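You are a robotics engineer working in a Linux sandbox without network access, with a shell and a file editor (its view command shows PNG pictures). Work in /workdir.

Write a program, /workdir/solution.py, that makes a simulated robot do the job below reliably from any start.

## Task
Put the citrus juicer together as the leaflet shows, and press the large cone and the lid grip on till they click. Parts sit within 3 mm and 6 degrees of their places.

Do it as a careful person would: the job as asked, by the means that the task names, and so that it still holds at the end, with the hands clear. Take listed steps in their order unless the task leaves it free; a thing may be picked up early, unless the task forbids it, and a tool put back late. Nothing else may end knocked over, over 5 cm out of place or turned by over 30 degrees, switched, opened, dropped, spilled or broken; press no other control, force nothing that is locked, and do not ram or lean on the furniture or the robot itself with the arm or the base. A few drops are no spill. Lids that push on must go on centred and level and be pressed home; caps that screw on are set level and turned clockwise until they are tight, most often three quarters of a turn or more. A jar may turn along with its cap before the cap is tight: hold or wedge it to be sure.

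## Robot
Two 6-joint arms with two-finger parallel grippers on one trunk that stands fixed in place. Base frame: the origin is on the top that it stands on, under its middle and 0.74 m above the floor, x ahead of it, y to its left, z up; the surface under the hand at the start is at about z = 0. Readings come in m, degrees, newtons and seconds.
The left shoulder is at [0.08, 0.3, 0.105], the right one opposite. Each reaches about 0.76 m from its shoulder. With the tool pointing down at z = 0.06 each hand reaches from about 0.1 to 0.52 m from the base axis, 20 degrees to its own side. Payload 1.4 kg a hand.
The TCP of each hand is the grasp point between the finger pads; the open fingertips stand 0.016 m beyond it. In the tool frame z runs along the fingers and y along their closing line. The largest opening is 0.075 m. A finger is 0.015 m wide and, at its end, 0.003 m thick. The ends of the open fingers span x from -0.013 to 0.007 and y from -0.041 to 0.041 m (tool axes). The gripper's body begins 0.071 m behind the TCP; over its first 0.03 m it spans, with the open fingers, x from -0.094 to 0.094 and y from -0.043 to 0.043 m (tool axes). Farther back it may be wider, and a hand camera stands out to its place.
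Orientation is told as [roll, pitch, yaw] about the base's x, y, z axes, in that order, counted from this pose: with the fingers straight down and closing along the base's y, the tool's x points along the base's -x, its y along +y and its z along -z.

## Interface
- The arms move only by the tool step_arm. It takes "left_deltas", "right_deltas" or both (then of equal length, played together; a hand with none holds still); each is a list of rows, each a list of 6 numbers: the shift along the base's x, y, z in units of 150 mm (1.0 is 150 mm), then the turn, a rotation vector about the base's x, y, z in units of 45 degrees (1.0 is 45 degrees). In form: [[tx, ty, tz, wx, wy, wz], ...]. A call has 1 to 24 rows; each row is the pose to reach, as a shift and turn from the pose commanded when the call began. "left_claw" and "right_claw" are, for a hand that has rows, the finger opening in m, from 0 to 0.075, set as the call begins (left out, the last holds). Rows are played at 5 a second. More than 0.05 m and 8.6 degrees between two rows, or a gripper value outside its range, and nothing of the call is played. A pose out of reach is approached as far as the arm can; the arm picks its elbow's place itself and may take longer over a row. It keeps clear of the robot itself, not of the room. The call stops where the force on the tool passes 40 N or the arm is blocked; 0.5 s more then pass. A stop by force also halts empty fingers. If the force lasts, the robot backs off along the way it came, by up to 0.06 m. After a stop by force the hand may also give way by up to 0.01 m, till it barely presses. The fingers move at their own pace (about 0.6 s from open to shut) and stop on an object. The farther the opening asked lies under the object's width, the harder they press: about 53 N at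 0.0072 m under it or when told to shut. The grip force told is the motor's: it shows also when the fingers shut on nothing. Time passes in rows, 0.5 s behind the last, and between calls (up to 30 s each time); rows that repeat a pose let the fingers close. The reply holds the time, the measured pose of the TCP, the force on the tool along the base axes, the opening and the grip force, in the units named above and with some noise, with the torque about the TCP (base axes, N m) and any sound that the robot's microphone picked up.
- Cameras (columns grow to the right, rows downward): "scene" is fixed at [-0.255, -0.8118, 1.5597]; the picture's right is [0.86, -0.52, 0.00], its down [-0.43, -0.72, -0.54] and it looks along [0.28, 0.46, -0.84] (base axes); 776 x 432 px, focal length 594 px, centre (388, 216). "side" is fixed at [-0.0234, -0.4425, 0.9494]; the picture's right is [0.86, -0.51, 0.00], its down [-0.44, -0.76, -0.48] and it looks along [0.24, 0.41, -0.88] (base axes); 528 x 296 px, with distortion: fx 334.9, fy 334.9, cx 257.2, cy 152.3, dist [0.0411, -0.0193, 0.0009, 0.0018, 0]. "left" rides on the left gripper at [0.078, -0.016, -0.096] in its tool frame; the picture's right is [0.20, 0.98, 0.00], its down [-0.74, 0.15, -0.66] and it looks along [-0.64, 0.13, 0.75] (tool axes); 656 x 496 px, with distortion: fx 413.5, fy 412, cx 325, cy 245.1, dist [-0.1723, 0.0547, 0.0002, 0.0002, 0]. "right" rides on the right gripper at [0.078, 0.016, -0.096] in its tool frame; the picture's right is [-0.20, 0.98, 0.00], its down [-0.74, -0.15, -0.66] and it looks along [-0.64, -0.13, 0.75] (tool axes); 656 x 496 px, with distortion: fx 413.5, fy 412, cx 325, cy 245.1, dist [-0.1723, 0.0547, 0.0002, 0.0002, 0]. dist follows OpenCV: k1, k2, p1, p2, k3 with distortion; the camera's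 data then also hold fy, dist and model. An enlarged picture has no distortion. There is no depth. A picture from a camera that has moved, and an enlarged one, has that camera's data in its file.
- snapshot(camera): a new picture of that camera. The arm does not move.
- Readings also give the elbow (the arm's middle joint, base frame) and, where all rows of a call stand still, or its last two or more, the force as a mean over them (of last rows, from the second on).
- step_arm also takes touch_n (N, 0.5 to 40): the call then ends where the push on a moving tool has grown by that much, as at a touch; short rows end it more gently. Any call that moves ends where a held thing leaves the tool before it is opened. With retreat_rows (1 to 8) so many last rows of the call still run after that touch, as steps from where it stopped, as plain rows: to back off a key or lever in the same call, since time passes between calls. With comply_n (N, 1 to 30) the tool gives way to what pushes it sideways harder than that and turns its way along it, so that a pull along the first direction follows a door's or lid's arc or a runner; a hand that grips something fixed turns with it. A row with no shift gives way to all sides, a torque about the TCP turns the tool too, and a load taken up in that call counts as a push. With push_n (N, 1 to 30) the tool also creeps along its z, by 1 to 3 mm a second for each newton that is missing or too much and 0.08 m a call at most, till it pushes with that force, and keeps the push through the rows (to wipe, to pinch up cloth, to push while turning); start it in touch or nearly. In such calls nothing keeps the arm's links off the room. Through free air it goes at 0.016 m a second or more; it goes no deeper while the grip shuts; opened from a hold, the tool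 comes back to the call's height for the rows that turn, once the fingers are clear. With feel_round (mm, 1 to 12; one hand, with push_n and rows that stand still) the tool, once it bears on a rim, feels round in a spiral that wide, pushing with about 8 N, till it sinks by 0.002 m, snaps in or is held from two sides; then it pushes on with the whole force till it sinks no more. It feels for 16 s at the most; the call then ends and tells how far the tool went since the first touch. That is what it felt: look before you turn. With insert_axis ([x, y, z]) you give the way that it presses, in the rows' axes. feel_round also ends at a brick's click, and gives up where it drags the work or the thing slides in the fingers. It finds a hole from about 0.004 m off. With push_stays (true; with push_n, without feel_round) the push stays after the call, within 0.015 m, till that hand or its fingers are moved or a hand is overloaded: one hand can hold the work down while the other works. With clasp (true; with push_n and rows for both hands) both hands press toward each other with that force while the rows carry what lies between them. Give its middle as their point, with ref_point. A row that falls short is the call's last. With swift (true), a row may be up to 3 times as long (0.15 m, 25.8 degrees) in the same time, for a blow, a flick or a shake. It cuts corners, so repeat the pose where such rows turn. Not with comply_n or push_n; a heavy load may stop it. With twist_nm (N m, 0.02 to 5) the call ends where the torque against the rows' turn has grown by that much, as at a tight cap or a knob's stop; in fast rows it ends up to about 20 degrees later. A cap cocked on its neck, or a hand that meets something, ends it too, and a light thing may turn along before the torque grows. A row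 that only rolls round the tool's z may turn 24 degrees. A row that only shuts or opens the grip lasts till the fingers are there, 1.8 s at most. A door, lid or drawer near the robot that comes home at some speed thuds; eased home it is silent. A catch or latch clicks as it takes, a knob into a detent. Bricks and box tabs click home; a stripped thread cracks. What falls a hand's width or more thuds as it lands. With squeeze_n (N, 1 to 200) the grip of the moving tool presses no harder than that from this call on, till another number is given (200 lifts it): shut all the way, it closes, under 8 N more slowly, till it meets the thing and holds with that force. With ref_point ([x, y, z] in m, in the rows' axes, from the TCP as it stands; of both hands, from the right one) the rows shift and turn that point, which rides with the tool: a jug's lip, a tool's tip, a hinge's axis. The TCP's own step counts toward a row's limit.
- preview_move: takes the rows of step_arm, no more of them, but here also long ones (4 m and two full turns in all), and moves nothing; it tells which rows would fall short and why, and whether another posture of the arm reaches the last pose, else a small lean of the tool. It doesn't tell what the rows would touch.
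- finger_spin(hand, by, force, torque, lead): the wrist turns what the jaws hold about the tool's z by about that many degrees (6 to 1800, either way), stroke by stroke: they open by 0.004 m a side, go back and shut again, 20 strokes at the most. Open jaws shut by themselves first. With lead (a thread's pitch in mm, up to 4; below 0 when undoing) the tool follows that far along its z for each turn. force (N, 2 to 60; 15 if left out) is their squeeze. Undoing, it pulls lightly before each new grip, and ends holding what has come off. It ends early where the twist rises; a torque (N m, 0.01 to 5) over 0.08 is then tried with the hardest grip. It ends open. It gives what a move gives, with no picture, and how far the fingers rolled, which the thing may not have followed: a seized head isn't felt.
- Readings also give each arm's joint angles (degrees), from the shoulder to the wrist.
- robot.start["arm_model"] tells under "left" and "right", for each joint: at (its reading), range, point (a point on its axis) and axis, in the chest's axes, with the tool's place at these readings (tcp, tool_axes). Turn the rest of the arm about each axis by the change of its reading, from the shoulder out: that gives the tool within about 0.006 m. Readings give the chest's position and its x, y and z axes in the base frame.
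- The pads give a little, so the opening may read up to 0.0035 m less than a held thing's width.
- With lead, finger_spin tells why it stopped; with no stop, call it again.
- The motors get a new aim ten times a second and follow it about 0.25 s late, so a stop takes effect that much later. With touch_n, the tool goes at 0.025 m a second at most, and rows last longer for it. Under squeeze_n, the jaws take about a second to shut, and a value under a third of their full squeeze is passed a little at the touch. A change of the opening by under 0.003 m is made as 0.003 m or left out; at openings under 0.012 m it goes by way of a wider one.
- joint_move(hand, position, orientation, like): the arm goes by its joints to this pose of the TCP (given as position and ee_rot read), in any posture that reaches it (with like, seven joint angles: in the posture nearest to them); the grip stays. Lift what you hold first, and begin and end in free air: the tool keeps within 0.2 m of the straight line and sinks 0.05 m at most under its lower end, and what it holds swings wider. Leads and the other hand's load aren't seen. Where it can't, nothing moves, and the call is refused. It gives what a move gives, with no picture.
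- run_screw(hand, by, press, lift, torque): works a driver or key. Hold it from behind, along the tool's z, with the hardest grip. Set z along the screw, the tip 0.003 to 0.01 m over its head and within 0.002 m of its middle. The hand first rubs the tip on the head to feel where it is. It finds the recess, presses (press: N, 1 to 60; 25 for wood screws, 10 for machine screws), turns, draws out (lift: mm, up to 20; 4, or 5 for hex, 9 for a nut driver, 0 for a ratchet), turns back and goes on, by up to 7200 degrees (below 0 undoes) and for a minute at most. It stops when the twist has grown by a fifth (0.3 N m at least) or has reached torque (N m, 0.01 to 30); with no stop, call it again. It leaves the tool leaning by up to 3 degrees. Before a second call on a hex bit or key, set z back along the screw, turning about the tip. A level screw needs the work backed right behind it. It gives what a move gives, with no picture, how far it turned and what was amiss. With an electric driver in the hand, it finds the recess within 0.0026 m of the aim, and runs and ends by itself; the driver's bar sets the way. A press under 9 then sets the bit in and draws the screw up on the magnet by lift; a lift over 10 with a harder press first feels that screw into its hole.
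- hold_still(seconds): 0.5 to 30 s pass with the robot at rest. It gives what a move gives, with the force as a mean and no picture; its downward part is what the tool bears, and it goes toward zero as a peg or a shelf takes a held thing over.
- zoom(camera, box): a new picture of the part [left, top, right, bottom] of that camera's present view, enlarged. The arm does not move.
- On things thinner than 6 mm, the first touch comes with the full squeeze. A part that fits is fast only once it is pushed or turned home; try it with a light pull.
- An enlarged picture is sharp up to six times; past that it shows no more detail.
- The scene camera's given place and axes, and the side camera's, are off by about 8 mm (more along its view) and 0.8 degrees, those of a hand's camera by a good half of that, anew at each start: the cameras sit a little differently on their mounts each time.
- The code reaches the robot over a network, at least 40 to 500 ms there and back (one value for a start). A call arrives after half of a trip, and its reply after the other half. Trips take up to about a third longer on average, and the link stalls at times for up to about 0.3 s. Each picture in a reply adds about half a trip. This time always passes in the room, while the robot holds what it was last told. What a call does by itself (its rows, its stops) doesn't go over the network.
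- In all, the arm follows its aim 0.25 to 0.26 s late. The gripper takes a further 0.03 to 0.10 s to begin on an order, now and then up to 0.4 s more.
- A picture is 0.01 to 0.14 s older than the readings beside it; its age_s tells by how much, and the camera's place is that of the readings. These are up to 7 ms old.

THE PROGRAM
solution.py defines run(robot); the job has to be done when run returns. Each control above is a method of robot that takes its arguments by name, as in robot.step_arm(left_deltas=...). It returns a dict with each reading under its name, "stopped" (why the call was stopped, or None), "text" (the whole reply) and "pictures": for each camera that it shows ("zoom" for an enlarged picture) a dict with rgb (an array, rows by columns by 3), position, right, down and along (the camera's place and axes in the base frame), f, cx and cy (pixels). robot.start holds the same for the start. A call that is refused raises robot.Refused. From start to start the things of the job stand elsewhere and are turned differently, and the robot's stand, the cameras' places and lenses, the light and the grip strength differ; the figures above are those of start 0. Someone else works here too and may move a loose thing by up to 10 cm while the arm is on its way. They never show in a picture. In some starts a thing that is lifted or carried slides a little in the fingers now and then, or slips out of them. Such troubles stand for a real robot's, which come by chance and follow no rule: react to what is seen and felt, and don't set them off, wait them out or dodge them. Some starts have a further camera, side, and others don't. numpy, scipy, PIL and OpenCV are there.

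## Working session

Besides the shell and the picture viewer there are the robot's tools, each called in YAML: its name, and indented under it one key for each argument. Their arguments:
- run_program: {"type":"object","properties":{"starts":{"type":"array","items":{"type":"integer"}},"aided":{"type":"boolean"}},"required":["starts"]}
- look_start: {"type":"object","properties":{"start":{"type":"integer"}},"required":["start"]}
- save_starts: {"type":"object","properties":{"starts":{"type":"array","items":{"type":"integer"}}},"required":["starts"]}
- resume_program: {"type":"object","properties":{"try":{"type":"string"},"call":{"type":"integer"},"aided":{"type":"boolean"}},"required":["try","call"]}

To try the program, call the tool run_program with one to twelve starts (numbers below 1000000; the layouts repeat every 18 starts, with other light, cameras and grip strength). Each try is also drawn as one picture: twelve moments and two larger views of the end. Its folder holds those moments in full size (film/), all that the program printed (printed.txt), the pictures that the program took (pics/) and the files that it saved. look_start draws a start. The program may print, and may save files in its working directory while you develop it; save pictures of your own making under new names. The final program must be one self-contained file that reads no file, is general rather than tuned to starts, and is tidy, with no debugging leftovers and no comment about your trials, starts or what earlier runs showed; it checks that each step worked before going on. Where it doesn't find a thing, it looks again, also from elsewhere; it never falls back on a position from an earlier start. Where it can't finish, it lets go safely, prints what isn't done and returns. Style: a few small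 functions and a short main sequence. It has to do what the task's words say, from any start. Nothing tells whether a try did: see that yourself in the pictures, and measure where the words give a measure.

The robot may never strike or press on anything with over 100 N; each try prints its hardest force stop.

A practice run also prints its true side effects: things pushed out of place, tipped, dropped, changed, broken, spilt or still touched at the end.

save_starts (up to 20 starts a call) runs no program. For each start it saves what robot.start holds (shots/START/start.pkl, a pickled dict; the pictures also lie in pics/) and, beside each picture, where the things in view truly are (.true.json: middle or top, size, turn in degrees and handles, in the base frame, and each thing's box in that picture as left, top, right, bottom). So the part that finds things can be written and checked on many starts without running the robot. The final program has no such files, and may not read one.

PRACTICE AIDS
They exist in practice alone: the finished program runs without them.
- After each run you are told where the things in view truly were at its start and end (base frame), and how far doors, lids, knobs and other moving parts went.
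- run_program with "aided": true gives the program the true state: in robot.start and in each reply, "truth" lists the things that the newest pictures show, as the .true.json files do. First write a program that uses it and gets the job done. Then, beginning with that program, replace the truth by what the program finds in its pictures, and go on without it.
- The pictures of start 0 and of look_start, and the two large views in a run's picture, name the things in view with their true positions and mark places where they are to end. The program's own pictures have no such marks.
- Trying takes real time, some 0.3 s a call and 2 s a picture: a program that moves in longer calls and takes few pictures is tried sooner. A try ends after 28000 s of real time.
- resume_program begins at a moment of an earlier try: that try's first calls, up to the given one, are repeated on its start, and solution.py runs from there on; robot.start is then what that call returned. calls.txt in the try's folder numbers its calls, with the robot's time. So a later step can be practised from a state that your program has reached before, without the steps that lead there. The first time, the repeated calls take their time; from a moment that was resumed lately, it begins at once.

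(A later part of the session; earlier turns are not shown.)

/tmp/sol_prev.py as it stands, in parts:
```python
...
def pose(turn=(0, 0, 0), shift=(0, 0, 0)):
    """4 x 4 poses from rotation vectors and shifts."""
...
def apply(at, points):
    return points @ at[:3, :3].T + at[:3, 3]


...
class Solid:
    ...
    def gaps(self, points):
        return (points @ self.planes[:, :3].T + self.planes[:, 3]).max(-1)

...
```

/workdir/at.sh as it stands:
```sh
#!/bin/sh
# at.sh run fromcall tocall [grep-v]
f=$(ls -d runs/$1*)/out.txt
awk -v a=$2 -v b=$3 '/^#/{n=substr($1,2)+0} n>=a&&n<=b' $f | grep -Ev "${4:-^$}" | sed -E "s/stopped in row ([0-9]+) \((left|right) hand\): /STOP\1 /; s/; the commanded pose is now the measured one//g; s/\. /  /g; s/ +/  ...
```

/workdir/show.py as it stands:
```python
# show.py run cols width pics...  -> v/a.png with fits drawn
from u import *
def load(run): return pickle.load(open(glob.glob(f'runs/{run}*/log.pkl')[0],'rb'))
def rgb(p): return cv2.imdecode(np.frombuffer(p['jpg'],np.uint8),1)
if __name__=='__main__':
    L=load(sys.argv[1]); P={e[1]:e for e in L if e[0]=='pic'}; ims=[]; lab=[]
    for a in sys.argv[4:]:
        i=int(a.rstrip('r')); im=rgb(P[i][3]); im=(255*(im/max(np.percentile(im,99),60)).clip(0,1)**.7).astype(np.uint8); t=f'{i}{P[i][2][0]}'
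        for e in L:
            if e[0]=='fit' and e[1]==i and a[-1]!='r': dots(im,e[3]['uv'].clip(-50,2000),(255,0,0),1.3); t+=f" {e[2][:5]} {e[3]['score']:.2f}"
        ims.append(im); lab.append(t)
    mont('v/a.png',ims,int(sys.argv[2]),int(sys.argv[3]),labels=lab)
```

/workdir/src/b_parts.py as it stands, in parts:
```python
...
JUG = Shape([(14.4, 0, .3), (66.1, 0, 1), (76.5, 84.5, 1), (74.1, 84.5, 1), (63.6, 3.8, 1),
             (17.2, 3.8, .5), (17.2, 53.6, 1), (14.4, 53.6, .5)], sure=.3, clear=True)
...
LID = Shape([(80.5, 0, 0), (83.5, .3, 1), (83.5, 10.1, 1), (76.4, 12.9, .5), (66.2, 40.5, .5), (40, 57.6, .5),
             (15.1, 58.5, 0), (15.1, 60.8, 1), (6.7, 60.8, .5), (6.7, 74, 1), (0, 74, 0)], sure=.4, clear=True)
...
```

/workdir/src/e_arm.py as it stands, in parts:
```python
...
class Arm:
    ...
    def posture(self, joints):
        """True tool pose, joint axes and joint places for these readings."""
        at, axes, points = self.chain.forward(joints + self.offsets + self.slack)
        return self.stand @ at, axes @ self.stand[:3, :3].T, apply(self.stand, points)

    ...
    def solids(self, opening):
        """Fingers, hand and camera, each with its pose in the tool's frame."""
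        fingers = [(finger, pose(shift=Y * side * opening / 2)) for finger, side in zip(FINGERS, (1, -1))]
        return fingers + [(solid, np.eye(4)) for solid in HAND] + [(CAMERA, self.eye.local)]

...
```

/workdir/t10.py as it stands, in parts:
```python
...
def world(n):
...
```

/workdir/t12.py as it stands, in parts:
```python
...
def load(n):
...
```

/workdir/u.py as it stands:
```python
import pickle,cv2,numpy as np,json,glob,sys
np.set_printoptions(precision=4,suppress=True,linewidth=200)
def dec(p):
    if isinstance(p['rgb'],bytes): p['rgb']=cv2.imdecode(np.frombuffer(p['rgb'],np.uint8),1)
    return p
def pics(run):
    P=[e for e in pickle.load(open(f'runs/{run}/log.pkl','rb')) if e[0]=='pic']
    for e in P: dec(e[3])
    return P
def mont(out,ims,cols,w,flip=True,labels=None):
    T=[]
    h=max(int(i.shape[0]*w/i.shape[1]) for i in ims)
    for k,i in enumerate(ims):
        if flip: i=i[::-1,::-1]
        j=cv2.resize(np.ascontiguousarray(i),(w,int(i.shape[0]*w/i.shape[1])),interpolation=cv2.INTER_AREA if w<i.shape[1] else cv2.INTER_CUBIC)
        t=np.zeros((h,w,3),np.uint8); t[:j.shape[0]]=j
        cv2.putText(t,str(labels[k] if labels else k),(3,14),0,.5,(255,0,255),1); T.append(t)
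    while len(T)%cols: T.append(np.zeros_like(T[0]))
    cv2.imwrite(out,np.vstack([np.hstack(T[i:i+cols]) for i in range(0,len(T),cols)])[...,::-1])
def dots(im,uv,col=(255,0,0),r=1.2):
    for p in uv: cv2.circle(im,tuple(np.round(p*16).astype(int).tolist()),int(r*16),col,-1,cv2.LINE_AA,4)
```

View /workdir/runs/021_start5/film.png

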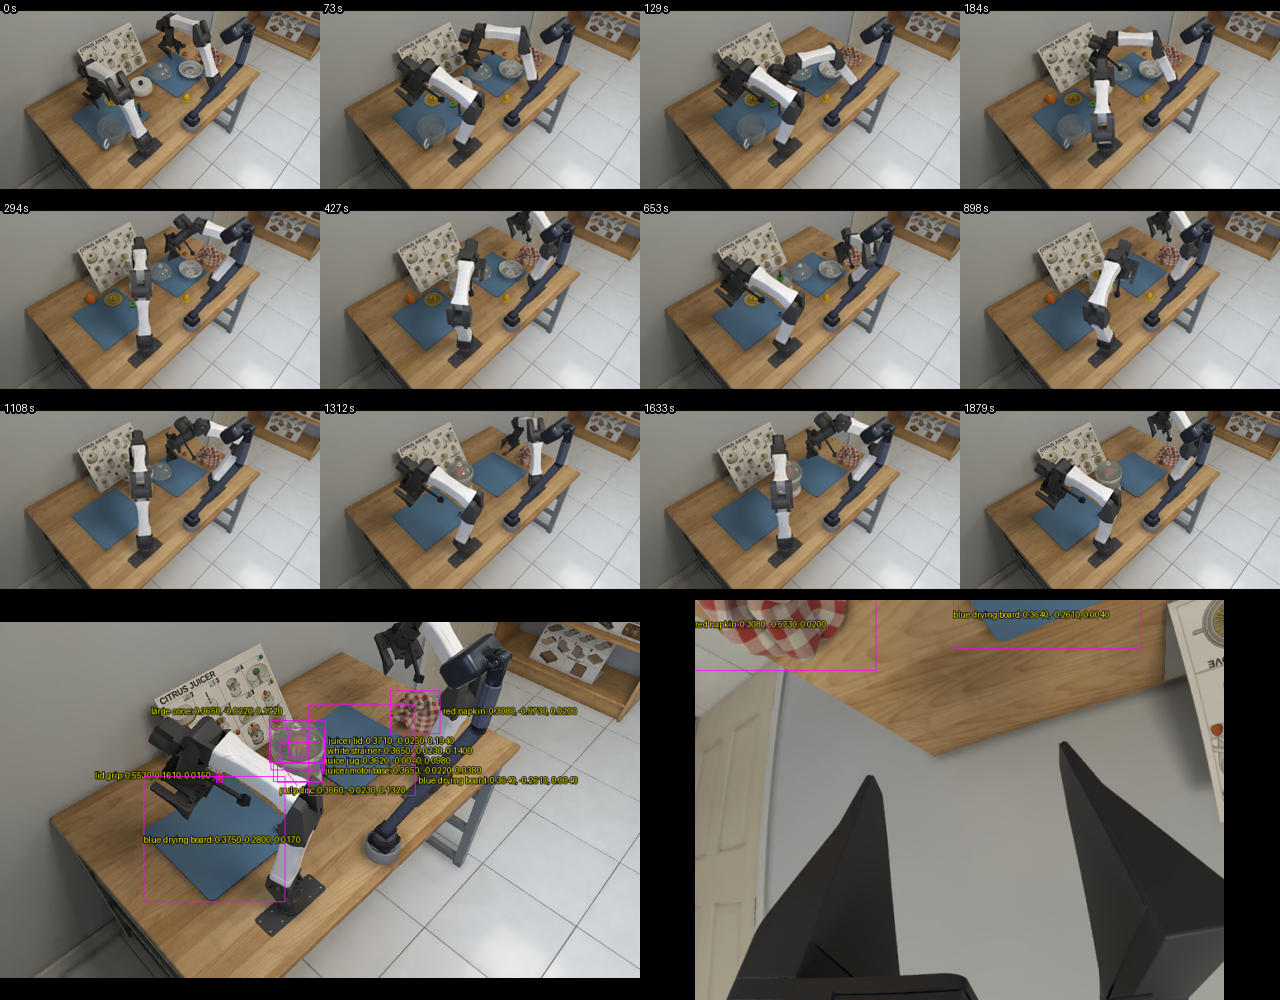

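```bash
cd /workdir; ./at.sh 021_start5 228 276 | cut -c1-135; python - <<'E'
import pickle,numpy as np
L=pickle.load(open('runs/021_start5/log.pkl','rb'))
last=None
for e in L:
    if e[0]=='call':
        for t in e[4].get('truth') or []:
            if t['name']=='juicer motor base':
                s=(tuple(np.round(t['centre'],3)),t['yaw'])
                if s!=last: print(e[1],s); last=s
print(sum(e[0]=='pic' for e in L))
E
```

```text
#228 t521 r n6 [431.4 -57.5 212.9] F [0 -1 -2] w 3.4 load [5.5 11 168.7] [-1.3 -0.4] 
#229 t523 r n6 [431.4 -57.8 212.8] F [0 -1 -2] w 3.4 load [5.5 10.8 168.6] [-1.3 -0.4] 
#230 t525 r n6 [431.4 -57.8 212.9] F [-1 0 -2] w 3.4 load [5.5 10.8 168.7] [-1.3 -0.4] 
#231 t527 r n6 [431.3 -57.7 212.9] F [0 -1 -1] w 3.4 load [5.4 10.8 168.7] [-1.3 -0.4] 
#232 t529 r n6 [431.2 -57.5 212.9] F [-1 0 -1] w 3.4 load [5.3 11 168.7] [-1.3 -0.4] 
#233 t531 r n6 [431.1 -57.5 212.8] F [0 0 -1] w 3.4 load [5.2 11 168.6] [-1.3 -0.4] 
== lower right 
#234 t534 r n10 [433.2 -56 206.6] F [-4 -4 -5] w 3.4 load [6.7 12.3 162] [-0.8 0.1] 
#235 t537 r n12 [431.5 -59.6 204] F [0 -1 1] w 3.4 load [6.4 10.6 162.1] [-2.4 -2.7] 
 p94 l shaft: ok 0.43 inn [1.4 -8.9 0.2] 0.1 err [-2.4 7.3 -1.7] tilt 0.4/1 true [-1 0 54.5] yaw -0.5/-120.0
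 p94 l strainer: ok 0.71 inn [0.3 0.9 -0.5] 0.8 err [-6.1 -3.4 0.3] tilt 3.9/4 true [4 9 163.5]
 p95 r shaft: NO 0.00 inn [0 0 0.] 0.0 err [-2.4 7.3 -1.8] tilt 0.4/1 true [-1 0 54.5] yaw -0.5/-120.0
 p95 r strainer: ok 0.73 inn [0.6 0.4 0] 0.2 err [-7.2 -3.5 0.2] tilt 3.9/4 true [4 9 163.5]
 misfit strainer 48.5 [5.3 10.8 43.2] [-1.9 -3.3]
== line_up right 
 p96 l shaft: ok 0.41 inn [0 -0 0.] 0.1 err [-2.4 7.3 -1.7] tilt 0.4/1 true [-1 0 54.5] yaw -0.5/-120.0
 p96 l strainer: ok 0.72 inn [0.6 0.6 0.3] 0.0 err [-6.6 -3.1 0.7] tilt 3.9/4 true [4 9 163.5]
 p97 r shaft: NO 0.00 inn [0 0 0.] 0.0 err [-2.4 7.3 -1.7] tilt 0.4/1 true [-1 0 54.5] yaw -0.5/-120.0
 p97 r strainer: ok 0.72 inn [-0.2 -0.5 -0.3] 0.2 err [-6.7 -3.1 0.6] tilt 4.0/4 true [4 9 163.5]
#240 t542 r n8 [430.6 -57.1 215.8] F [0 0 -2] w 3.4 load [4.6 11.9 172.2] [-0.9 -0.7] 
#241 t545 r n7 [431.9 -56.5 215.1] F [-4 -2 -4] w 3.4 load [5.9 12.7 171.5] [-0.9 -0.7] 
#242 t547 r n7 [432.4 -56.4 213.8] F [-4 -1 -5] w 3.4 load [6.3 12.8 170.2] [-0.8 -0.6] 
#243 t549 r n6 [430.9 -57.5 208.3] F [1 1 0] w 3.4 load [4.3 11 164.1] [-0.1 0.1] 
#244 t552 r n8 [430.1 -58.2 211.9] F [2 2 2] w 3.4 load [3.9 10.4 167.9] [-0.5 -0.2] 
 p98 l shaft: NO 0.36 inn [-0.6 6.2 0.7] 0.0 err [-3.4 7.3 -1.7] tilt 0.4/0 true [0 0 54.5] yaw -0.5/-120.0
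 p98 l strainer: ok 0.72 inn [-0.6 -2.1 1.2] 0.6 err [-7.4 -2.5 0.9] tilt 0.7/1 true [3 8 166.5]
 p99 r shaft: NO 0.00 inn [0 0 0.] 0.0 err [-3.4 7.3 -1.6] tilt 0.4/0 true [0 0 54.5] yaw -0.5/-120.0
 p99 r strainer: ok 0.74 inn [-0.2 -0.4 0.1] 0.3 err [-8.3 -2.7 0.6] tilt 0.7/1 true [3 8 166.5]
#247 t555 r n7 [430.1 -59.1 211.4] F [0 1 0] w 3.4 load [3.9 9 166.4] [-0.7 0.3] 
#248 t557 r n6 [429.9 -58.9 211.4] F [1 1 -1] w 3.4 load [3.7 9.2 166.4] [-0.7 0.3] 
#249 t559 r n6 [429.8 -59 211.4] F [0 1 -1] w 3.4 load [3.6 9.1 166.4] [-0.7 0.3] 
#250 t561 r n6 [430.2 -59.5 211.6] F [1 2 0] w 3.4 load [4.2 8.7 166.6] [-0.7 0.3] 
#251 t563 r n6 [430 -59.4 211.9] F [1 1 1] w 3.4 load [4 8.8 166.9] [-0.7 0.3] 
#252 t566 r n7 [430.1 -58.6 211.4] F [-2 -1 -4] w 3.4 load [3.8 9.6 166.6] [-0.7 0.2] 
== lower right 
#253 t568 r n9 [431.6 -58.3 206.9] F [-1 0 -1] w 3.4 load [5.1 9.8 161.8] [-0.3 0.6] 
#254 t571 r n11 [429.9 -61.3 203.6] F [0 0 2] w 3.4 load [4.6 8.8 161.5] [-2 -2.6] 
 p100 l shaft: ok 0.44 inn [1 -4.9 0.5] 0.3 err [-3.4 7.4 -2.4] tilt 0.4/0 true [0 0 54.5] yaw -0.6/-120.0
 p100 l strainer: ok 0.72 inn [-0.2 1.3 -0.3] 0.7 err [-5.9 -3.3 -0] tilt 3.5/4 true [2 7 163.5]
 p101 r shaft: NO 0.00 inn [0 0 0.] 0.0 err [-3.4 7.4 -2.5] tilt 0.4/0 true [0 0 54.5] yaw -0.6/-120.0
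 p101 r strainer: ok 0.73 inn [0.5 0.3 -0] 0.2 err [-6.7 -3.4 -0] tilt 3.6/4 true [2 7 163.5]
 misfit strainer 47.8 [3.9 8.7 42.9] [-1.6 -3.1]
== line_up right 
 p102 l shaft: ok 0.41 inn [1.1 -7.9 0.4] 0.1 err [-3.5 7.5 -3.5] tilt 0.5/0 true [0 0 54.5] yaw -0.6/-120.0
 p102 l strainer: ok 0.73 inn [0.5 0.4 0.2] 0.1 err [-6.2 -3.1 0.3] tilt 3.6/4 true [2 7 163.5]
 p103 r shaft: NO 0.00 inn [0 0 0.] 0.0 err [-3.5 7.4 -3.5] tilt 0.5/0 true [0 0 54.5] yaw -0.6/-120.0
 p103 r strainer: ok 0.73 inn [-0.2 -0.2 -0.3] 0.1 err [-6.3 -3.3 0.2] tilt 3.6/4 true [2 7 163.5]
#259 t577 r n9 [430.3 -57.6 215.2] F [-1 0 -2] w 3.4 load [4.1 11.3 171.5] [-0.9 -0.8] 
#260 t579 r n7 [430.6 -57.9 215.3] F [2 1 2] w 3.4 load [4.6 11 171.5] [-0.9 -0.7] 
#261 t581 r n7 [430.5 -57.8 214.9] F [-3 -3 -4] w 3.4 load [4.4 11.1 171.1] [-0.9 -0.7] 
 p104 l shaft: NO 0.37 inn [-0.2 4.5 0.7] 0.6 err [-3.6 7.4 -3.5] tilt 0.4/0 true [0 0 54.5] yaw -0.6/-120.0
 p104 l strainer: ok 0.68 inn [-1 -1.2 1.1] 0.5 err [-7 -2.2 0.9] tilt 1.2/1 true [3 8 170.5]
 p105 r shaft: NO 0.00 inn [0 0 0.] 0.0 err [-3.6 7.5 -3.5] tilt 0.4/0 true [0 0 54.5] yaw -0.6/-120.0
 p105 r strainer: ok 0.70 inn [-0.1 -0.5 0.1] 0.3 err [-7.8 -2.3 0.6] tilt 1.2/1 true [3 8 170.5]
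#264 t585 r n6 [429.9 -58.6 213.4] F [2 2 1] w 3.4 load [3.6 9.4 168.8] [-0.9 0] 
#265 t587 r n7 [430.1 -58.9 213] F [-1 -1 -1] w 3.4 load [3.6 9.3 168.7] [-0.8 -0.2] 
#266 t589 r n7 [431 -57.6 213.7] F [2 2 1] w 3.4 load [4.4 11 169.8] [-0.9 -0.6] 
#267 t591 r n6 [431.2 -58 213.4] F [0 1 1] w 3.4 load [4.8 10.6 169.4] [-1 -0.5] 
#268 t593 r n6 [430.9 -57.6 213.3] F [-2 -2 -3] w 3.4 load [4.3 10.9 169.3] [-1 -0.5] 
#269 t595 r n6 [430.4 -57.5 213] F [0 1 0] w 3.4 load [3.6 10.9 169.1] [-0.9 -0.5] 
== lower right 
#270 t598 r n11 [430.9 -57.2 206.5] F [-3 -2 -2] w 3.4 load [3.5 10.8 162.3] [-0.2 0.1] 
#271 t601 r n11 [430.5 -60.1 204.2] F [0 1 3] w 3.4 load [4.8 9.8 162.3] [-2 -2.7] 
 p106 l shaft: NO 0.39 inn [-0 2 0.4] 0.2 err [-3.6 7.5 -3.5] tilt 0.4/0 true [0 0 54.5] yaw -0.6/-120.0
 p106 l strainer: ok 0.73 inn [0.5 0.5 -1] 0.7 err [-5.7 -3.7 0.1] tilt 3.6/4 true [2 9 163.5]
 p107 r shaft: NO 0.00 inn [0 0 0.] 0.0 err [-3.6 7.4 -3.5] tilt 0.5/0 true [0 0 54.5] yaw -0.6/-120.0
 p107 r strainer: ok 0.72 inn [0.3 0.6 -0.2] 0.2 err [-6.4 -3.9 -0.1] tilt 3.6/4 true [2 9 163.5]
 misfit strainer 47.8 [4.1 10.3 42.9] [-1.5 -3.2]
#274 t606 r n11 [431 -59.8 239.7] F [0 1 -1] w 3.4 load [5.4 10.9 198.6] [-2 -3.4] 
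!! SETBACK the strainer does not go on
== lay_down right
#275 t610 r n14 [382.1 -323.4 178.2] F [3 0 1] w 3.4 
#276 t613 r n14 [254.3 -417.5 82.5] F [-1 1 -1] w 3.4 
 p108 r strainer: ok 0.76 inn [-0.4 -0.7 -0] 0.7 err [-8.4 -5.4 3.5] tilt 1.1/1
1 ((np.float64(0.409), np.float64(0.009), np.float64(0.038)), 179.0)
632 ((np.float64(0.365), np.float64(-0.024), np.float64(0.04)), -130.0)
634 ((np.float64(0.365), np.float64(-0.022), np.float64(0.038)), -130.0)
255
```

```bash
cd /workdir; ./at.sh 021_start5 186 226 '^#.*zzz' | cut -c1-135 | tail -32; python show.py 021_start5 3 420 88 89 90 91 92 93
```

```text
#207 t484 r n7 [423.7 -68.7 211] F [3 2 2] w 3.4 load [-1.3 -1.3 166.5] [-0.6 0.3] 
 p86 l shaft: ok 0.41 inn [11.4 5 0.3] 0.6 err [-1.4 5.9 4.1] tilt 0.6/0 true [0 0 54.5] yaw -0.2/-119.0
 p86 l strainer: ok 0.70 inn [-0.4 -0.6 1.6] 0.3 err [-7.2 -3.3 0.7] tilt 0.4/0 true [-3 -2 166.5]
 p87 r shaft: NO 0.00 inn [0 0 0.] 0.0 err [-1.5 6 4.2] tilt 0.6/0 true [0 0 54.5] yaw -0.2/-119.0
 p87 r strainer: ok 0.74 inn [0.6 -0.1 0.2] 0.4 err [-7.8 -3.1 0.6] tilt 0.5/0 true [-3 -2 166.5]
#210 t488 r n9 [432.5 -60.2 217] F [1 0 0] w 3.4 load [6.9 8.8 173.1] [-1.4 -0.7] 
#211 t490 r n8 [432.5 -60.1 216.6] F [-2 -2 -3] w 3.4 load [6.8 8.8 172.6] [-1.4 -0.7] 
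#212 t493 r n8 [433 -60.6 216.3] F [-2 -2 -3] w 3.4 load [7.3 8.3 172.2] [-1.3 -0.6] 
#213 t496 r n8 [434.2 -60.6 217.1] F [-2 -1 -4] w 3.4 load [8.8 8.5 173.1] [-1.5 -0.7] 
#214 t498 r n7 [431.9 -58.5 214.4] F [2 0 0] w 3.4 load [5.8 10.2 170.4] [-0.9 -0.5] 
#215 t500 r n7 [432.4 -58 212.4] F [-2 -2 -3] w 3.4 load [5.9 10.6 168.3] [-0.7 -0.3] 
== lower right 
#216 t503 r n10 [433.6 -57.5 206.2] F [-3 -2 -3] w 3.4 load [6.7 10.8 161.9] [-0.1 0.2] 
#217 t506 r n11 [431 -60.9 203.7] F [0 -1 0] w 3.4 load [5.8 9.3 161.8] [-2.2 -2.8] 
 p88 l shaft: ok 0.43 inn [0.8 -6.9 -0.3] 0.6 err [-1.7 7.7 1.7] tilt 0.4/1 true [-1 -1 54.5] yaw -0.3/-119.0
 p88 l strainer: ok 0.72 inn [0.4 1 -0.6] 1.0 err [-6.6 -3.6 0.1] tilt 4.0/4 true [4 8 163.5]
 p89 r shaft: NO 0.35 inn [0.1 5.7 -1.9] 3.0 err [-1.7 7.7 1.6] tilt 0.4/1 true [-1 -1 54.5] yaw -0.3/-119.0
 p89 r strainer: ok 0.73 inn [0.7 0.7 -0.1] 0.3 err [-7.5 -3.7 0.1] tilt 4.0/4 true [4 8 163.5]
 misfit strainer 48.6 [5.1 9.7 43.1] [-1.7 -3.5]
== line_up right 
 p90 l shaft: ok 0.42 inn [0.9 -5.6 0.7] 0.1 err [-1.9 7.9 0.1] tilt 0.4/1 true [-1 -1 54.5] yaw -0.5/-119.0
 p90 l strainer: ok 0.73 inn [0.4 0.4 0.2] 0.1 err [-7.1 -3.4 0.4] tilt 4.0/4 true [4 8 163.5]
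 p91 r shaft: NO 0.00 inn [0 0 0.] 0.0 err [-1.9 7.9 0.1] tilt 0.4/1 true [-1 -1 54.5] yaw -0.4/-119.0
 p91 r strainer: ok 0.74 inn [-0.1 -0.3 -0.2] 0.1 err [-6.2 -3.6 0.3] tilt 4.0/4 true [3 8 163.5]
#222 t511 r n9 [429.7 -58.7 216.5] F [-3 -3 -5] w 3.4 load [4.3 10.6 173.1] [-1.3 -1.1] 
#223 t514 r n7 [431.1 -58.8 212.3] F [-1 -1 -2] w 3.4 load [5.6 10.5 168.8] [-0.9 -0.8] 
#224 t516 r n6 [431 -58.5 212.4] F [1 0 0] w 3.4 load [5.4 10.8 168.9] [-0.9 -0.8] 
#225 t518 r n6 [430.6 -58.2 212.6] F [1 2 0] w 3.4 load [4.9 11 169.1] [-0.8 -0.7] 
 p92 l shaft: NO 0.37 inn [0.5 -1.2 1.1] 0.3 err [-2.9 6.9 0.1] tilt 0.4/0 true [0 0 54.5] yaw -0.5/-119.0
 p92 l strainer: ok 0.70 inn [-1.3 -1.8 1.7] 0.7 err [-7.6 -2.8 1.3] tilt 1.1/1 true [4 8 167.5]
 p93 r shaft: NO 0.00 inn [0 0 0.] 0.0 err [-2.9 7 0.2] tilt 0.4/0 true [0 0 54.5] yaw -0.4/-119.0
 p93 r strainer: ok 0.71 inn [0 -0.6 0.3] 0.4 err [-8.3 -2.8 1] tilt 1.1/1 true [4 8 167.5]
```

View /workdir/v/a.png

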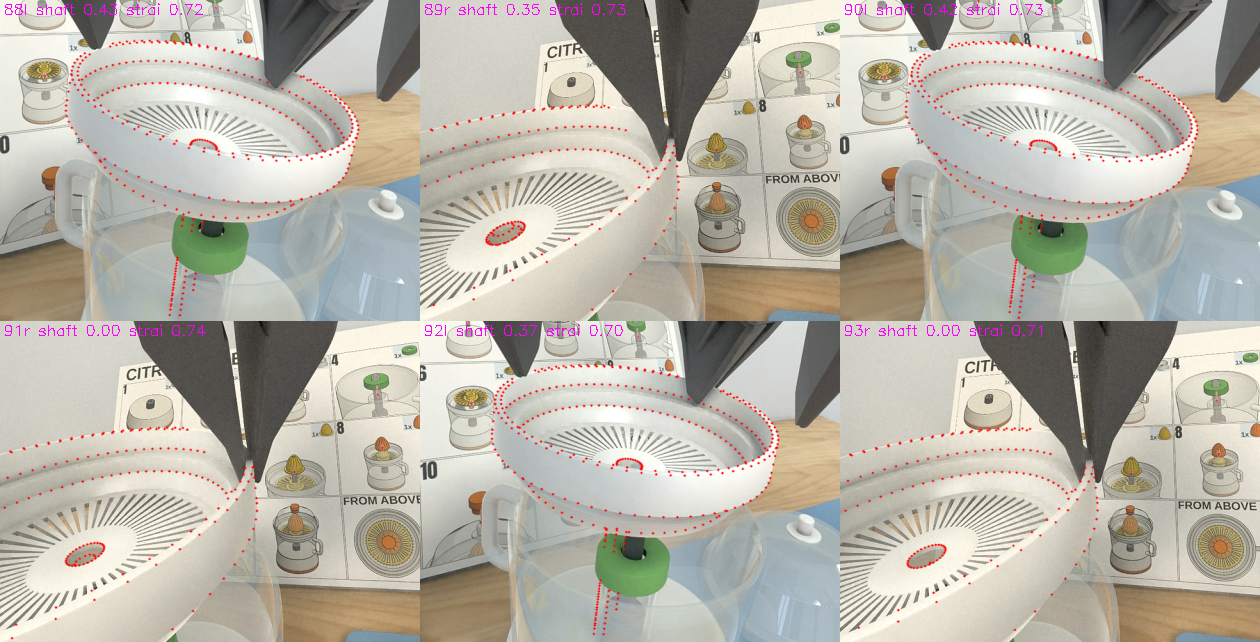

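```bash
cd /workdir; ./at.sh 021_start5 618 640 | cut -c1-150; echo ....; ./at.sh 021_start5 700 796 '^#.* (l|r) n[6-9] ' | cut -c1-140
```

```text
#619 t1445 l n20 [282.9 -0.7 285.1] F [1 -3 3] w 31.3 
#620 t1450 l n20 [419.8 195.1 210.9] F [0 -1 1] w 31.3 
#621 t1455 l n19 [341.2 138.3 77.7] F [1 0 0] w 31.3 
 p219 l lid grip: ok 0.57 inn [0.2 -0.1 0.8] 0.2 err [-7.8 -3.6 -2.2] tilt 104.7/105
#623 t1459 l n12 [341.7 137.1 42.9] F [-2 1 -1] w 31.3 
#624 t1461 l n8 [340.5 138 34.4] F [-1 0 0] w 31.3 
== release left 
#625 t1462 l n2 [340.6 138 34.5] F [-1 -1 0] w 31.3 
#626 t1465 l n6 [340.7 136.9 34.8] F [-1 1 1] w 52.3 
#627 t1468 l n12 [341.2 136.9 76.5] F [1 -1 0] w 52.3 
== seek 
== examine lid grip
#628 t1473 l n17 [315.6 228.4 113.4] F [2 0 2] w 75.0 
#629 t1477 l n16 [280.2 160.9 115.9] F [-2 1 -1] w 75.0 
 p220 l lid grip: ok 0.69 inn [0 0 0.] 0.0 err [-2.4 -3.7 -2.4] tilt 90.0/90
 detect left lid grip True 0.69
== plan lid grip left tilt 40.0 to None
== pick left lid grip 
#631 t1486 l n24 [360.3 251.6 74.1] F [-2 3 -1] w 53.0 
#632 t1492 l n23 [334.7 130.4 71.5] F [-1 -1 3] w 52.9 ['the left forearm leant on something, up to 19 N']
 p221 l lid grip: ok 0.51 inn [-2.5 2.3 3.3] 1.1 err [-5 -3.2 -4] tilt 90.4/90
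#634 t1495 l n8 [329.4 133.9 56.1] F [-2 3 0] w 52.8 ['the left forearm leant on something, up to 8 N']
#635 t1498 l n7 [329.3 133.5 56.2] F [-1 3 -1] w 52.8 ['the left forearm leant on something, up to 5 N']
#636 t1500 l n7 [329.4 133.6 56.2] F [-1 3 1] w 52.8 ['the left forearm leant on something, up to 6 N']
#637 t1502 l n7 [329.7 134 56.3] F [-1 2 0] w 52.8 ['the left forearm leant on something, up to 6 N']
#638 t1504 l n7 [329.7 133.8 56.3] F [-2 3 0] w 52.8 ['the left forearm leant on something, up to 6 N']
#639 t1506 l n7 [330.2 134.2 56.2] F [-2 1 0] w 52.8 ['the left forearm leant on something, up to 6 N']
 p222 l lid grip: ok 0.47 inn [0.7 -0.5 -0.7] 1.1 err [-4.6 -3.4 -3.7] tilt 90.2/90
....
== lower left 
 p238 l lid: NO 0.23 inn [4.5 2 -2.1] 4.1 err [28.9 33.3 -3.3] tilt 0.3/3 true [7 -5 156.5]
 p238 l lid grip: ok 0.59 inn [-0.2 -0.3 1] 1.2 err [-4.1 -5.7 0] tilt 0.8/1
 p239 r lid: NO 0.23 inn [-10 3.1 -0.3] 3.7 err [28.9 33.3 -3.3] tilt 0.3/3 true [7 -5 156.5]
 p239 r lid grip: ok 0.50 inn [0.8 -0.9 2.7] 2.1 err [-4.2 -5.1 -0.2] tilt 0.5/1
== press left
#708 t1660 l n3 [390.1 10.9 225.6] F [-3 3 20] w 30.7 load [-3.4 -0.6 200.2] [1.7 -0.5] ['stops so far: 8']
#709 t1662 l n3 [392.9 10.6 237.1] F [-1 0 3] w 30.6 load [0.4 -1.3 212.2] [-0.8 1.1] ['stops so far: 9', 'STOP3 the arm was blocked']
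!! SETBACK STOP3 the arm was blocked
#710 t1666 l n12 [393.1 10.3 237.4] F [0 1 2] w 30.6 load [0.4 -1.5 212.4] [-0.1 0.9] ['stops so far: 10', 'STOP12 the arm was blocked']
!! SETBACK STOP12 the arm was blocked
#711 t1670 l n13 [393 10.3 237.1] F [0 0 2] w 30.6 load [0.2 -1.6 212.1] [0.2 1.1] ['stops so far: 11', 'STOP13 the arm was blocked']
!! SETBACK STOP13 the arm was blocked
#712 t1674 l n15 [392.2 10.8 236.1] F [1 0 2] w 30.6 load [-0.8 -1 211] [0.7 1] ['stops so far: 12', 'STOP15 the arm was blocked']
!! SETBACK STOP15 the arm was blocked
#713 t1677 l n17 [391.8 11.1 234.2] F [1 -1 1] w 30.6 load [-1.4 -0.7 209.1] [1.1 0.8] ['stops so far: 13', 'STOP16 the arm was blocked']
!! SETBACK STOP16 the arm was blocked
#714 t1681 l n18 [391.9 11.1 235.2] F [1 -1 2] w 30.6 load [-1.3 -0.7 210.1] [1 0.9] ['stops so far: 14', 'STOP15 the arm was blocked']
!! SETBACK STOP15 the arm was blocked
#715 t1685 l n20 [392.4 11.2 236] F [0 0 2] w 30.6 load [-0.8 -0.6 210.9] [1 1.] ['stops so far: 15', 'STOP15 the arm was blocked']
!! SETBACK STOP15 the arm was blocked
#716 t1689 l n22 [391.9 11 233.3] F [0 0 2] w 30.6 load [-1.5 -0.8 208] [1.6 0.8] ['stops so far: 16', 'STOP15 the arm was blocked']
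!! SETBACK STOP15 the arm was blocked
#717 t1690 l n2 [392.8 10.2 238] F [0 1 4] w 30.6 load [-0.2 -1.7 213] [0.7 1.4] ['stops so far: 16']
== line_up left 
 p240 l lid: NO 0.23 inn [2.7 1.3 0.8] 4.9 err [28.9 33.3 -3.3] tilt 0.3/3 true [7 -5 156.5]
 p240 l lid grip: ok 0.76 inn [0.1 -0.1 1.4] 3.8 err [-4.3 -5.5 -0.2] tilt 1.9/5
 p241 r lid: NO 0.22 inn [-9.3 2.3 1.3] 4.0 err [28.9 33.3 -3.3] tilt 0.3/3 true [7 -5 156.5]
 p241 r lid grip: ok 0.47 inn [0.9 0.4 -1] 2.6 err [-4.7 -5.2 -0.3] tilt 1.9/5
 p242 l lid: NO 0.17 inn [1.4 0 -0.8] 0.3 err [28.9 33.3 -3.3] tilt 0.3/3 true [7 -5 156.5]
 p242 l lid grip: ok 0.77 inn [0.2 -0.7 1.6] 2.9 err [-4.1 -5.5 1] tilt 0.8/4
 p243 r lid: NO 0.21 inn [-7.3 2.3 0.7] 5.5 err [28.9 33.3 -3.3] tilt 0.3/3 true [7 -5 156.5]
 p243 r lid grip: ok 0.61 inn [0.2 -3 4.6] 4.0 err [-3.7 -5.1 -0.4] tilt 2.7/4
== lower left 
 p244 l lid: NO 0.19 inn [0.7 2.5 -0.1] 0.8 err [28.8 33.3 -3.3] tilt 0.3/3 true [7 -5 156.5]
 p244 l lid grip: ok 0.76 inn [-0.1 -0.2 0.7] 0.8 err [-1.7 -5.1 0.7] tilt 1.1/0
 p245 r lid: NO 0.22 inn [-5.3 4.3 0.9] 3.3 err [28.8 33.3 -3.3] tilt 0.3/3 true [7 -5 156.5]
 p245 r lid grip: ok 0.53 inn [0.7 -2.3 2.9] 1.8 err [-1.8 -4.5 -0.3] tilt 0.3/0
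== press left
#739 t1732 l n3 [391.7 9.4 237.1] F [0 0 1] w 30.6 load [1.4 -3.1 213] [-0.8 0.4] ['stops so far: 17', 'STOP3 the arm was blocked']
!! SETBACK STOP3 the arm was blocked
#740 t1736 l n11 [392.5 10 236.6] F [1 0 2] w 30.6 load [1.9 -2.1 212.4] [-0.1 -0.1] ['stops so far: 18', 'STOP11 the arm was blocked']
!! SETBACK STOP11 the arm was blocked
#741 t1740 l n12 [392.3 9.7 236.7] F [0 1 1] w 30.6 load [1.6 -2.6 212.4] [0 -0.] ['stops so far: 19', 'STOP12 the arm was blocked']
!! SETBACK STOP12 the arm was blocked
#742 t1744 l n14 [392.3 9 235.7] F [1 0 2] w 30.6 load [1.5 -3.3 211.4] [0.5 0.5] ['stops so far: 20', 'STOP14 the arm was blocked']
!! SETBACK STOP14 the arm was blocked
#743 t1747 l n16 [391.7 9.7 233.4] F [1 0 2] w 30.6 load [0.6 -2.6 208.9] [1 0.2] ['stops so far: 21', 'STOP15 the arm was blocked']
!! SETBACK STOP15 the arm was blocked
#744 t1751 l n17 [391.2 10 232.6] F [0 0 1] w 30.6 load [-0 -2.3 208.1] [1.2 0.1] ['stops so far: 22', 'STOP15 the arm was blocked']
!! SETBACK STOP15 the arm was blocked
#745 t1755 l n19 [389.9 10.7 232.7] F [0 -1 2] w 30.6 load [-1.3 -1.8 208.2] [1.4 0.1] ['stops so far: 23', 'STOP16 the arm was blocked']
!! SETBACK STOP16 the arm was blocked
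#746 t1759 l n21 [390.8 10.1 235] F [0 0 2] w 30.6 load [-0.2 -2.4 210.6] [0.8 0.6] ['stops so far: 24', 'STOP15 the arm was blocked']
!! SETBACK STOP15 the arm was blocked
#747 t1762 l n23 [390.5 10.6 233.1] F [1 -1 2] w 30.6 load [-0.7 -1.8 208.6] [1.4 0.3] ['stops so far: 25', 'STOP15 the arm was blocked']
!! SETBACK STOP15 the arm was blocked
#748 t1764 l n2 [391.7 10 236.7] F [0 0 3] w 30.6 load [0.7 -2.5 212.3] [0.7 0.8] ['stops so far: 25']
== line_up left 
 p246 l lid: NO 0.20 inn [2.6 1.3 0.4] 0.4 err [29.8 32.3 -3.3] tilt 0.3/3 true [6 -4 156.5]
 p246 l lid grip: ok 0.69 inn [-0.3 0.7 -2.2] 0.8 err [-4 -5.2 -0.8] tilt 1.3/4
 p247 r lid: NO 0.24 inn [-5.8 -0.2 5.1] 0.2 err [29.8 32.3 -3.3] tilt 0.3/3 true [6 -4 156.5]
 p247 r lid grip: ok 0.49 inn [1 1 -0.3] 2.6 err [-4.3 -4.8 -0.4] tilt 1.2/4
 p248 l lid: NO 0.28 inn [4.4 3.1 3.8] 1.8 err [29.8 32.3 -3.3] tilt 0.3/3 true [6 -4 156.5]
 p248 l lid grip: ok 0.72 inn [-0 0.1 -1.2] 0.6 err [-4.1 -5 1.1] tilt 0.8/4
 p249 r lid: NO 0.23 inn [-5.5 1.7 -1.1] 6.6 err [29.8 32.3 -3.3] tilt 0.3/3 true [6 -4 156.5]
 p249 r lid grip: ok 0.51 inn [-0.6 -1.2 -0.1] 1.3 err [-4.1 -5.2 0.2] tilt 1.5/4
== lower left 
 p250 l lid: NO 0.25 inn [-0.4 1.3 0.9] 0.9 err [28.8 33.3 -3.3] tilt 0.3/3 true [7 -5 156.5]
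 p250 l lid grip: ok 0.72 inn [0.1 0.2 -0.6] 0.3 err [-3.7 -5.4 0.3] tilt 1.2/1
 p251 r lid: NO 0.23 inn [-4.7 3.9 -3] 0.6 err [28.8 33.3 -3.3] tilt 0.3/3 true [7 -5 156.5]
 p251 r lid grip: ok 0.48 inn [0.4 -0.2 0.5] 0.8 err [-3.7 -5.2 0.2] tilt 0.9/1
== press left
#770 t1805 l n3 [391.5 9 236.4] F [-1 0 1] w 30.5 load [-0.2 -3.4 213] [-1.5 1.3] ['stops so far: 26', 'STOP3 the arm was blocked']
!! SETBACK STOP3 the arm was blocked
#771 t1809 l n11 [391.8 8.9 236] F [0 0 1] w 30.5 load [-0.2 -3.2 212.4] [-0.6 0.8] ['stops so far: 27', 'STOP11 the arm was blocked']
!! SETBACK STOP11 the arm was blocked
#772 t1813 l n12 [391.8 8.8 236.4] F [-1 0 3] w 30.5 load [-0.2 -3.4 212.8] [-0.6 1] ['stops so far: 28', 'STOP12 the arm was blocked']
!! SETBACK STOP12 the arm was blocked
#773 t1816 l n14 [391.4 8.1 236.4] F [0 -1 2] w 30.5 load [-0.7 -4.1 212.7] [0.1 1] ['stops so far: 29', 'STOP14 the arm was blocked']
!! SETBACK STOP14 the arm was blocked
#774 t1820 l n16 [391.2 8.3 236.1] F [1 0 3] w 30.5 load [-0.9 -3.9 212.4] [0.1 1] ['stops so far: 30', 'STOP15 the arm was blocked']
!! SETBACK STOP15 the arm was blocked
#775 t1824 l n18 [391.1 8.4 235.4] F [0 0 2] w 30.6 load [-1.1 -3.8 211.7] [0.4 1.1] ['stops so far: 31', 'STOP15 the arm was blocked']
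!! SETBACK STOP15 the arm was blocked
#776 t1828 l n20 [390.7 8.9 235] F [0 0 1] w 30.5 load [-1.7 -3.3 211.2] [0.6 1.1] ['stops so far: 32', 'STOP16 the arm was blocked']
!! SETBACK STOP16 the arm was blocked
#777 t1832 l n21 [390 9.7 233.3] F [2 -1 1] w 30.5 load [-2.7 -2.5 209.4] [1.2 0.8] ['stops so far: 33', 'STOP15 the arm was blocked']
!! SETBACK STOP15 the arm was blocked
#778 t1836 l n23 [389.4 10.6 231.8] F [0 -1 2] w 30.5 load [-3.5 -1.6 207.8] [1.5 0.6] ['stops so far: 34', 'STOP15 the arm was blocked']
!! SETBACK STOP15 the arm was blocked
#779 t1837 l n2 [390.7 9.4 237.1] F [-1 2 3] w 30.5 load [-1.7 -3 213.4] [0.6 1.4] ['stops so far: 34']
== release left base
#780 t1838 l n2 [390.8 9.5 237.2] F [-1 0 2] w 30.5 load [-1.7 -2.9 213.5] [0.6 1.4] ['stops so far: 34']
 p252 l lid: NO 0.19 inn [-5.4 -1.5 0.4] 3.3 err [29.8 32.3 -3.3] tilt 0.3/3 true [6 -4 156.5]
 p252 l lid grip: NO 0.29 inn [6.7 -2.4 -2.7] 2.4 err [-154.3 -158.1 210.8] tilt 1.5/162
 p253 r lid: NO 0.24 inn [-8.1 4.4 4.3] 2.5 err [29.8 32.3 -3.3] tilt 0.3/3 true [6 -4 156.5]
 p253 r lid grip: NO 0.25 inn [-5.2 0.8 -0.8] 3.9 err [-154.3 -158.1 210.8] tilt 1.5/162
!! SETBACK the lid grip does not sit right
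== seek 
== plan lid grip right tilt 38.5 to None
== pick right lid grip 
#787 t1854 l n13 [377.5 283.3 279.5] F [0 -1 -2] w 72.5 ['stops so far: 34']
#788 t1858 l n12 [285 376.8 282.8] F [-1 -1 0] w 72.5 ['stops so far: 34']
#789 t1862 r n15 [393.8 -2.6 270.9] F [2 2 3] w 53.0 ['stops so far: 34']
 p254 r lid grip: NO 0.23 inn [-10.4 16.9 -0.6] 2.1 err [-154.3 -158.1 210.8] tilt 1.5/162
!! SETBACK the lid grip is not where it was
!! SETBACK a pose is out of reach
!! SETBACK the lid grip could not be put on
!! SETBACK a pose is out of reach
#795 t1875 r n14 [382.2 -277.8 297.7] F [3 1 3] w 73.0 ['stops so far: 34']
#796 t1879 r n13 [283.3 -386 291.9] F [-1 1 -1] w 73.0 ['stops so far: 34']
```

```bash
cd /workdir; cat u.py | head -40; cat gaps.py; python - <<'E'
import pickle,numpy as np
L=pickle.load(open('runs/021_start5/log.pkl','rb'))
for e in L:
    if e[0]=='call' and e[1] in (629,631,632,634,639,645): print(e[1],e[4].get('left_joint angles'),e[4].get('left_elbow'),e[4].get('left_position'),e[4].get('left_ee_rot'))
print(L[0][1]['arm_model']['left'])
E
ls runs/021_start5/film; cat runs/021_start5/calls.txt | sed -n 630,634p | cut -c1-200
```

```text
import pickle,cv2,numpy as np,json,glob,sys
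np.set_printoptions(precision=4,suppress=True,linewidth=200)
def dec(p):
    if isinstance(p['rgb'],bytes): p['rgb']=cv2.imdecode(np.frombuffer(p['rgb'],np.uint8),1)
    return p
def pics(run):
    P=[e for e in pickle.load(open(f'runs/{run}/log.pkl','rb')) if e[0]=='pic']
    for e in P: dec(e[3])
    return P
def mont(out,ims,cols,w,flip=True,labels=None):
    T=[]
    h=max(int(i.shape[0]*w/i.shape[1]) for i in ims)
    for k,i in enumerate(ims):
        if flip: i=i[::-1,::-1]
        j=cv2.resize(np.ascontiguousarray(i),(w,int(i.shape[0]*w/i.shape[1])),interpolation=cv2.INTER_AREA if w<i.shape[1] else cv2.INTER_CUBIC)
        t=np.zeros((h,w,3),np.uint8); t[:j.shape[0]]=j
        cv2.putText(t,str(labels[k] if labels else k),(3,14),0,.5,(255,0,255),1); T.append(t)
    while len(T)%cols: T.append(np.zeros_like(T[0]))
    cv2.imwrite(out,np.vstack([np.hstack(T[i:i+cols]) for i in range(0,len(T),cols)])[...,::-1])
def dots(im,uv,col=(255,0,0),r=1.2):
    for p in uv: cv2.circle(im,tuple(np.round(p*16).astype(int).tolist()),int(r*16),col,-1,cv2.LINE_AA,4)
# gaps.py run pic : gaps between the hand of that picture and the true parts
from t10 import *
from show import load
L=load(sys.argv[1]); e=[e for e in L if e[0]=='pic' and e[1]==int(sys.argv[2])][0]; p=e[3]
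cell=world(0); arm=cell.arms[e[2]=='right']; T=p['truth']; things={}
for part in [cell.base,*cell.steps]:
    things[part.name]=(part.shape,truepose(T[TNAME[part.name]]))
things['handle']=(HANDLE,things['jug'][1]); t0=[t for t in L[0][1]['truth'] if t['name']=='drive shaft'][0]; things['holder']=(HOLDER,truepose(t0))
print(p['tool'], np.degrees(p['joints'][e[2]=='right']))
for i,(solid,at) in enumerate(arm.solids(p['opening'])):
    g={n:solid.gaps(apply(inv(p['tool']@at)@a,s.skin)).min() for n,(s,a) in things.items()}
    print(i,{n:round(v*1e3) for n,v in g.items() if v<.03},'floor',round(apply(p['tool']@at,solid.corners)[:,2].min()*1e3))
629 [32.0, -20.8, 0.0, 125.8, 43.2, 90.9, 0.5] [-0.0028, 0.339, 0.3521] [0.2881, 0.1603, 0.1191] [0.6, -31.8, -31.4]
631 [32.0, 3.2, 0.0, 123.3, 44.1, 120.5, -72.6] [0.089, 0.2821, 0.3687] [0.3669, 0.2506, 0.0759] [19.9, 25.3, -97.4]
632 [56.9, 9.4, 0.0, 122.3, 45.8, 129.7, -94.8] [0.0939, 0.2469, 0.3662] [0.3395, 0.1275, 0.0739] [-0.8, 39.8, -151.1]
634 [57.7, 9.9, 0.0, 126.1, 41.4, 130.2, -93.4] [0.095, 0.245, 0.3651] [0.3335, 0.1307, 0.0579] [0.4, 40.2, -150.1]
639 [57.6, 10.1, 0.0, 126.0, 41.5, 130.3, -93.5] [0.0951, 0.2442, 0.3652] [0.3343, 0.131, 0.058] [0.3, 40.4, -150.1]
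645 [57.4, 12.4, 0.0, 130.0, 30.9, 129.8, -94.1] [0.101, 0.2351, 0.3629] [0.3382, 0.1249, 0.0333] [5.3, 40.0, -147.2]
{'at': [0.55, 25.19, 0.0, 77.03, 78.44, 89.34, 0.73], 'range': [[-148.0, 173.0], [-88.0, 118.0], [0.0, 0.0], [2.0, 175.0], [-88.0, 88.0], [2.0, 178.0], [-118.0, 118.0]], 'point': [[0.06, 0.3, -0.0409], [0.08, 0.2998, 0.0], [0.08, 0.2998, 0.0], [0.1924, 0.2987, 0.2389], [0.4445, 0.2963, 0.2457], [0.4831, 0.296, 0.1713], [0.4432, 0.2959, 0.1364]], 'axis': [[0.0, 0.0, -1.0], [0.0095, 1.0, 0.0], [0.0, 0.0, 0.0], [0.0095, 1.0, 0.0], [0.0095, 1.0, 0.0], [0.9999, -0.0095, -0.0115], [0.0116, 0.0114, 0.9999]], 'slides': [False, False, False, False, False, False, False], 'tcp': [0.3977, 0.2943, 0.006], 'tool_axes': [[-0.9999, -0.0033, 0.0116], [-0.0034, 0.9999, -0.0114], [-0.0116, -0.0114, -0.9999]]}
00_0s.png
01_73s.png
02_129s.png
03_184s.png
04_294s.png
05_427s.png
06_653s.png
07_898s.png
08_1108s.png
09_1312s.png
10_1633s.png
11_1879s.png
630 1477.2 s zoom
631 1486.4 s step_arm
632 1491.9 s step_arm
633 1492.3 s zoom
634 1495.2 s step_arm
```

```bash
cd /workdir; cat t10.py | head -40; cat > t16.py <<'E'
from t10 import *
cell=world(5); arm=cell.arms[0]
lid=pose(shift=[.409,.009,.1525]); pts=np.vstack([apply(lid,LID.skin),apply(pose(shift=[.409,.009,.055]),JUG.skin)])
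for q in ([32.0, 3.2, 123.3, 44.1, 120.5, -72.6],[56.9, 9.4, 122.3, 45.8, 129.7, -94.8],[57.7, 9.9, 126.1, 41.4, 130.2, -93.4]):
    tool,axes,piv=arm.posture(np.radians(q))
    print(piv.round(3).tolist())
    for a,b in zip(piv[1:],piv[2:]):
        along=np.clip((pts-a)@(b-a)/norm(b-a)**2,0,1); print(round(norm(pts-a-along[:,None]*(b-a),axis=1).min(),3),end=' ')
    print([round(s.gaps(apply(inv(tool@at),pts)).min(),3) for s,at in arm.solids(.053)])
E
python t16.py
```

```text
import pickle,glob,sys,time,json
exec(''.join(open(f).read() for f in sorted(glob.glob('src/[a-h]_*.py'))))
exec(open('devfoot.py').read().split('def wrap')[0])
np.set_printoptions(precision=2,suppress=True,linewidth=200)
def world(n):
    st=pickle.load(open(f'shots/{n}/start.pkl','rb')); T={}
    for f in glob.glob(f'shots/{n}/pics/*.true.json'):
        d=json.load(open(f)); d=d if isinstance(d,list) else d.get('things',d)
        for o in d: T[o['name']]=o
    class R: start=st
    cell=Cell(R)
    for p in [cell.base,*cell.steps]:
        t=T[TNAME[p.name]]; p.local=truepose(t)
        if t['tilt']>25: p.local=pose(shift=np.r_[t['centre'][:2],0])@p.shape.resting(t['tilt']*DEG,t['yaw']*DEG)
    cell.handle.local=np.eye(4); cell.holder.shape=HOLDER; cell.holder.local=cell.shaft.place()
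    return cell
if __name__=='__main__':
  for n in map(int,sys.argv[1:]):
    cell=world(n); out=[]; t0=time.time()
    for part in cell.steps:
        o=part.name.split()[0][:5]
        for _ in range(4):
            arm,take,end=plan(cell,part); cell.spots.append(part.middle()*[1,1,0])
            o+=f" {arm.side[0]}{np.degrees(np.arccos(-take[2,2])):.0f}"
            if end is None: break
            o+=f' -> {end[:2,3]} {end[:3,2]}'; part.local=end
        out.append(o)
        part.local=on_axis(cell,part); cell.stack.append(part)
    print(n,cell.base.place()[:2,3],' | '.join(out),round(time.time()-t0))
[[0.06, 0.3, 0.064], [0.077, 0.289, 0.105], [0.09, 0.282, 0.368], [0.287, 0.158, 0.271], [0.33, 0.131, 0.204], [0.311, 0.164, 0.168]]
0.347 0.149 0.075 0.075 [np.float64(0.032), np.float64(0.075), np.float64(0.024), np.float64(0.037), np.float64(0.007), np.float64(0.142)]
[[0.06, 0.3, 0.064], [0.071, 0.283, 0.105], [0.095, 0.247, 0.365], [0.216, 0.06, 0.247], [0.24, 0.025, 0.175], [0.238, 0.069, 0.146]]
0.338 0.143 0.087 0.087 [np.float64(0.013), np.float64(0.079), np.float64(0.014), np.float64(0.031), np.float64(0.03), np.float64(0.048)]
[[0.06, 0.3, 0.064], [0.071, 0.283, 0.105], [0.095, 0.245, 0.365], [0.209, 0.064, 0.23], [0.232, 0.028, 0.158], [0.231, 0.073, 0.129]]
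0.338 0.141 0.095 0.095 [np.float64(0.021), np.float64(0.087), np.float64(0.022), np.float64(0.039), np.float64(0.029), np.float64(0.057)]
```

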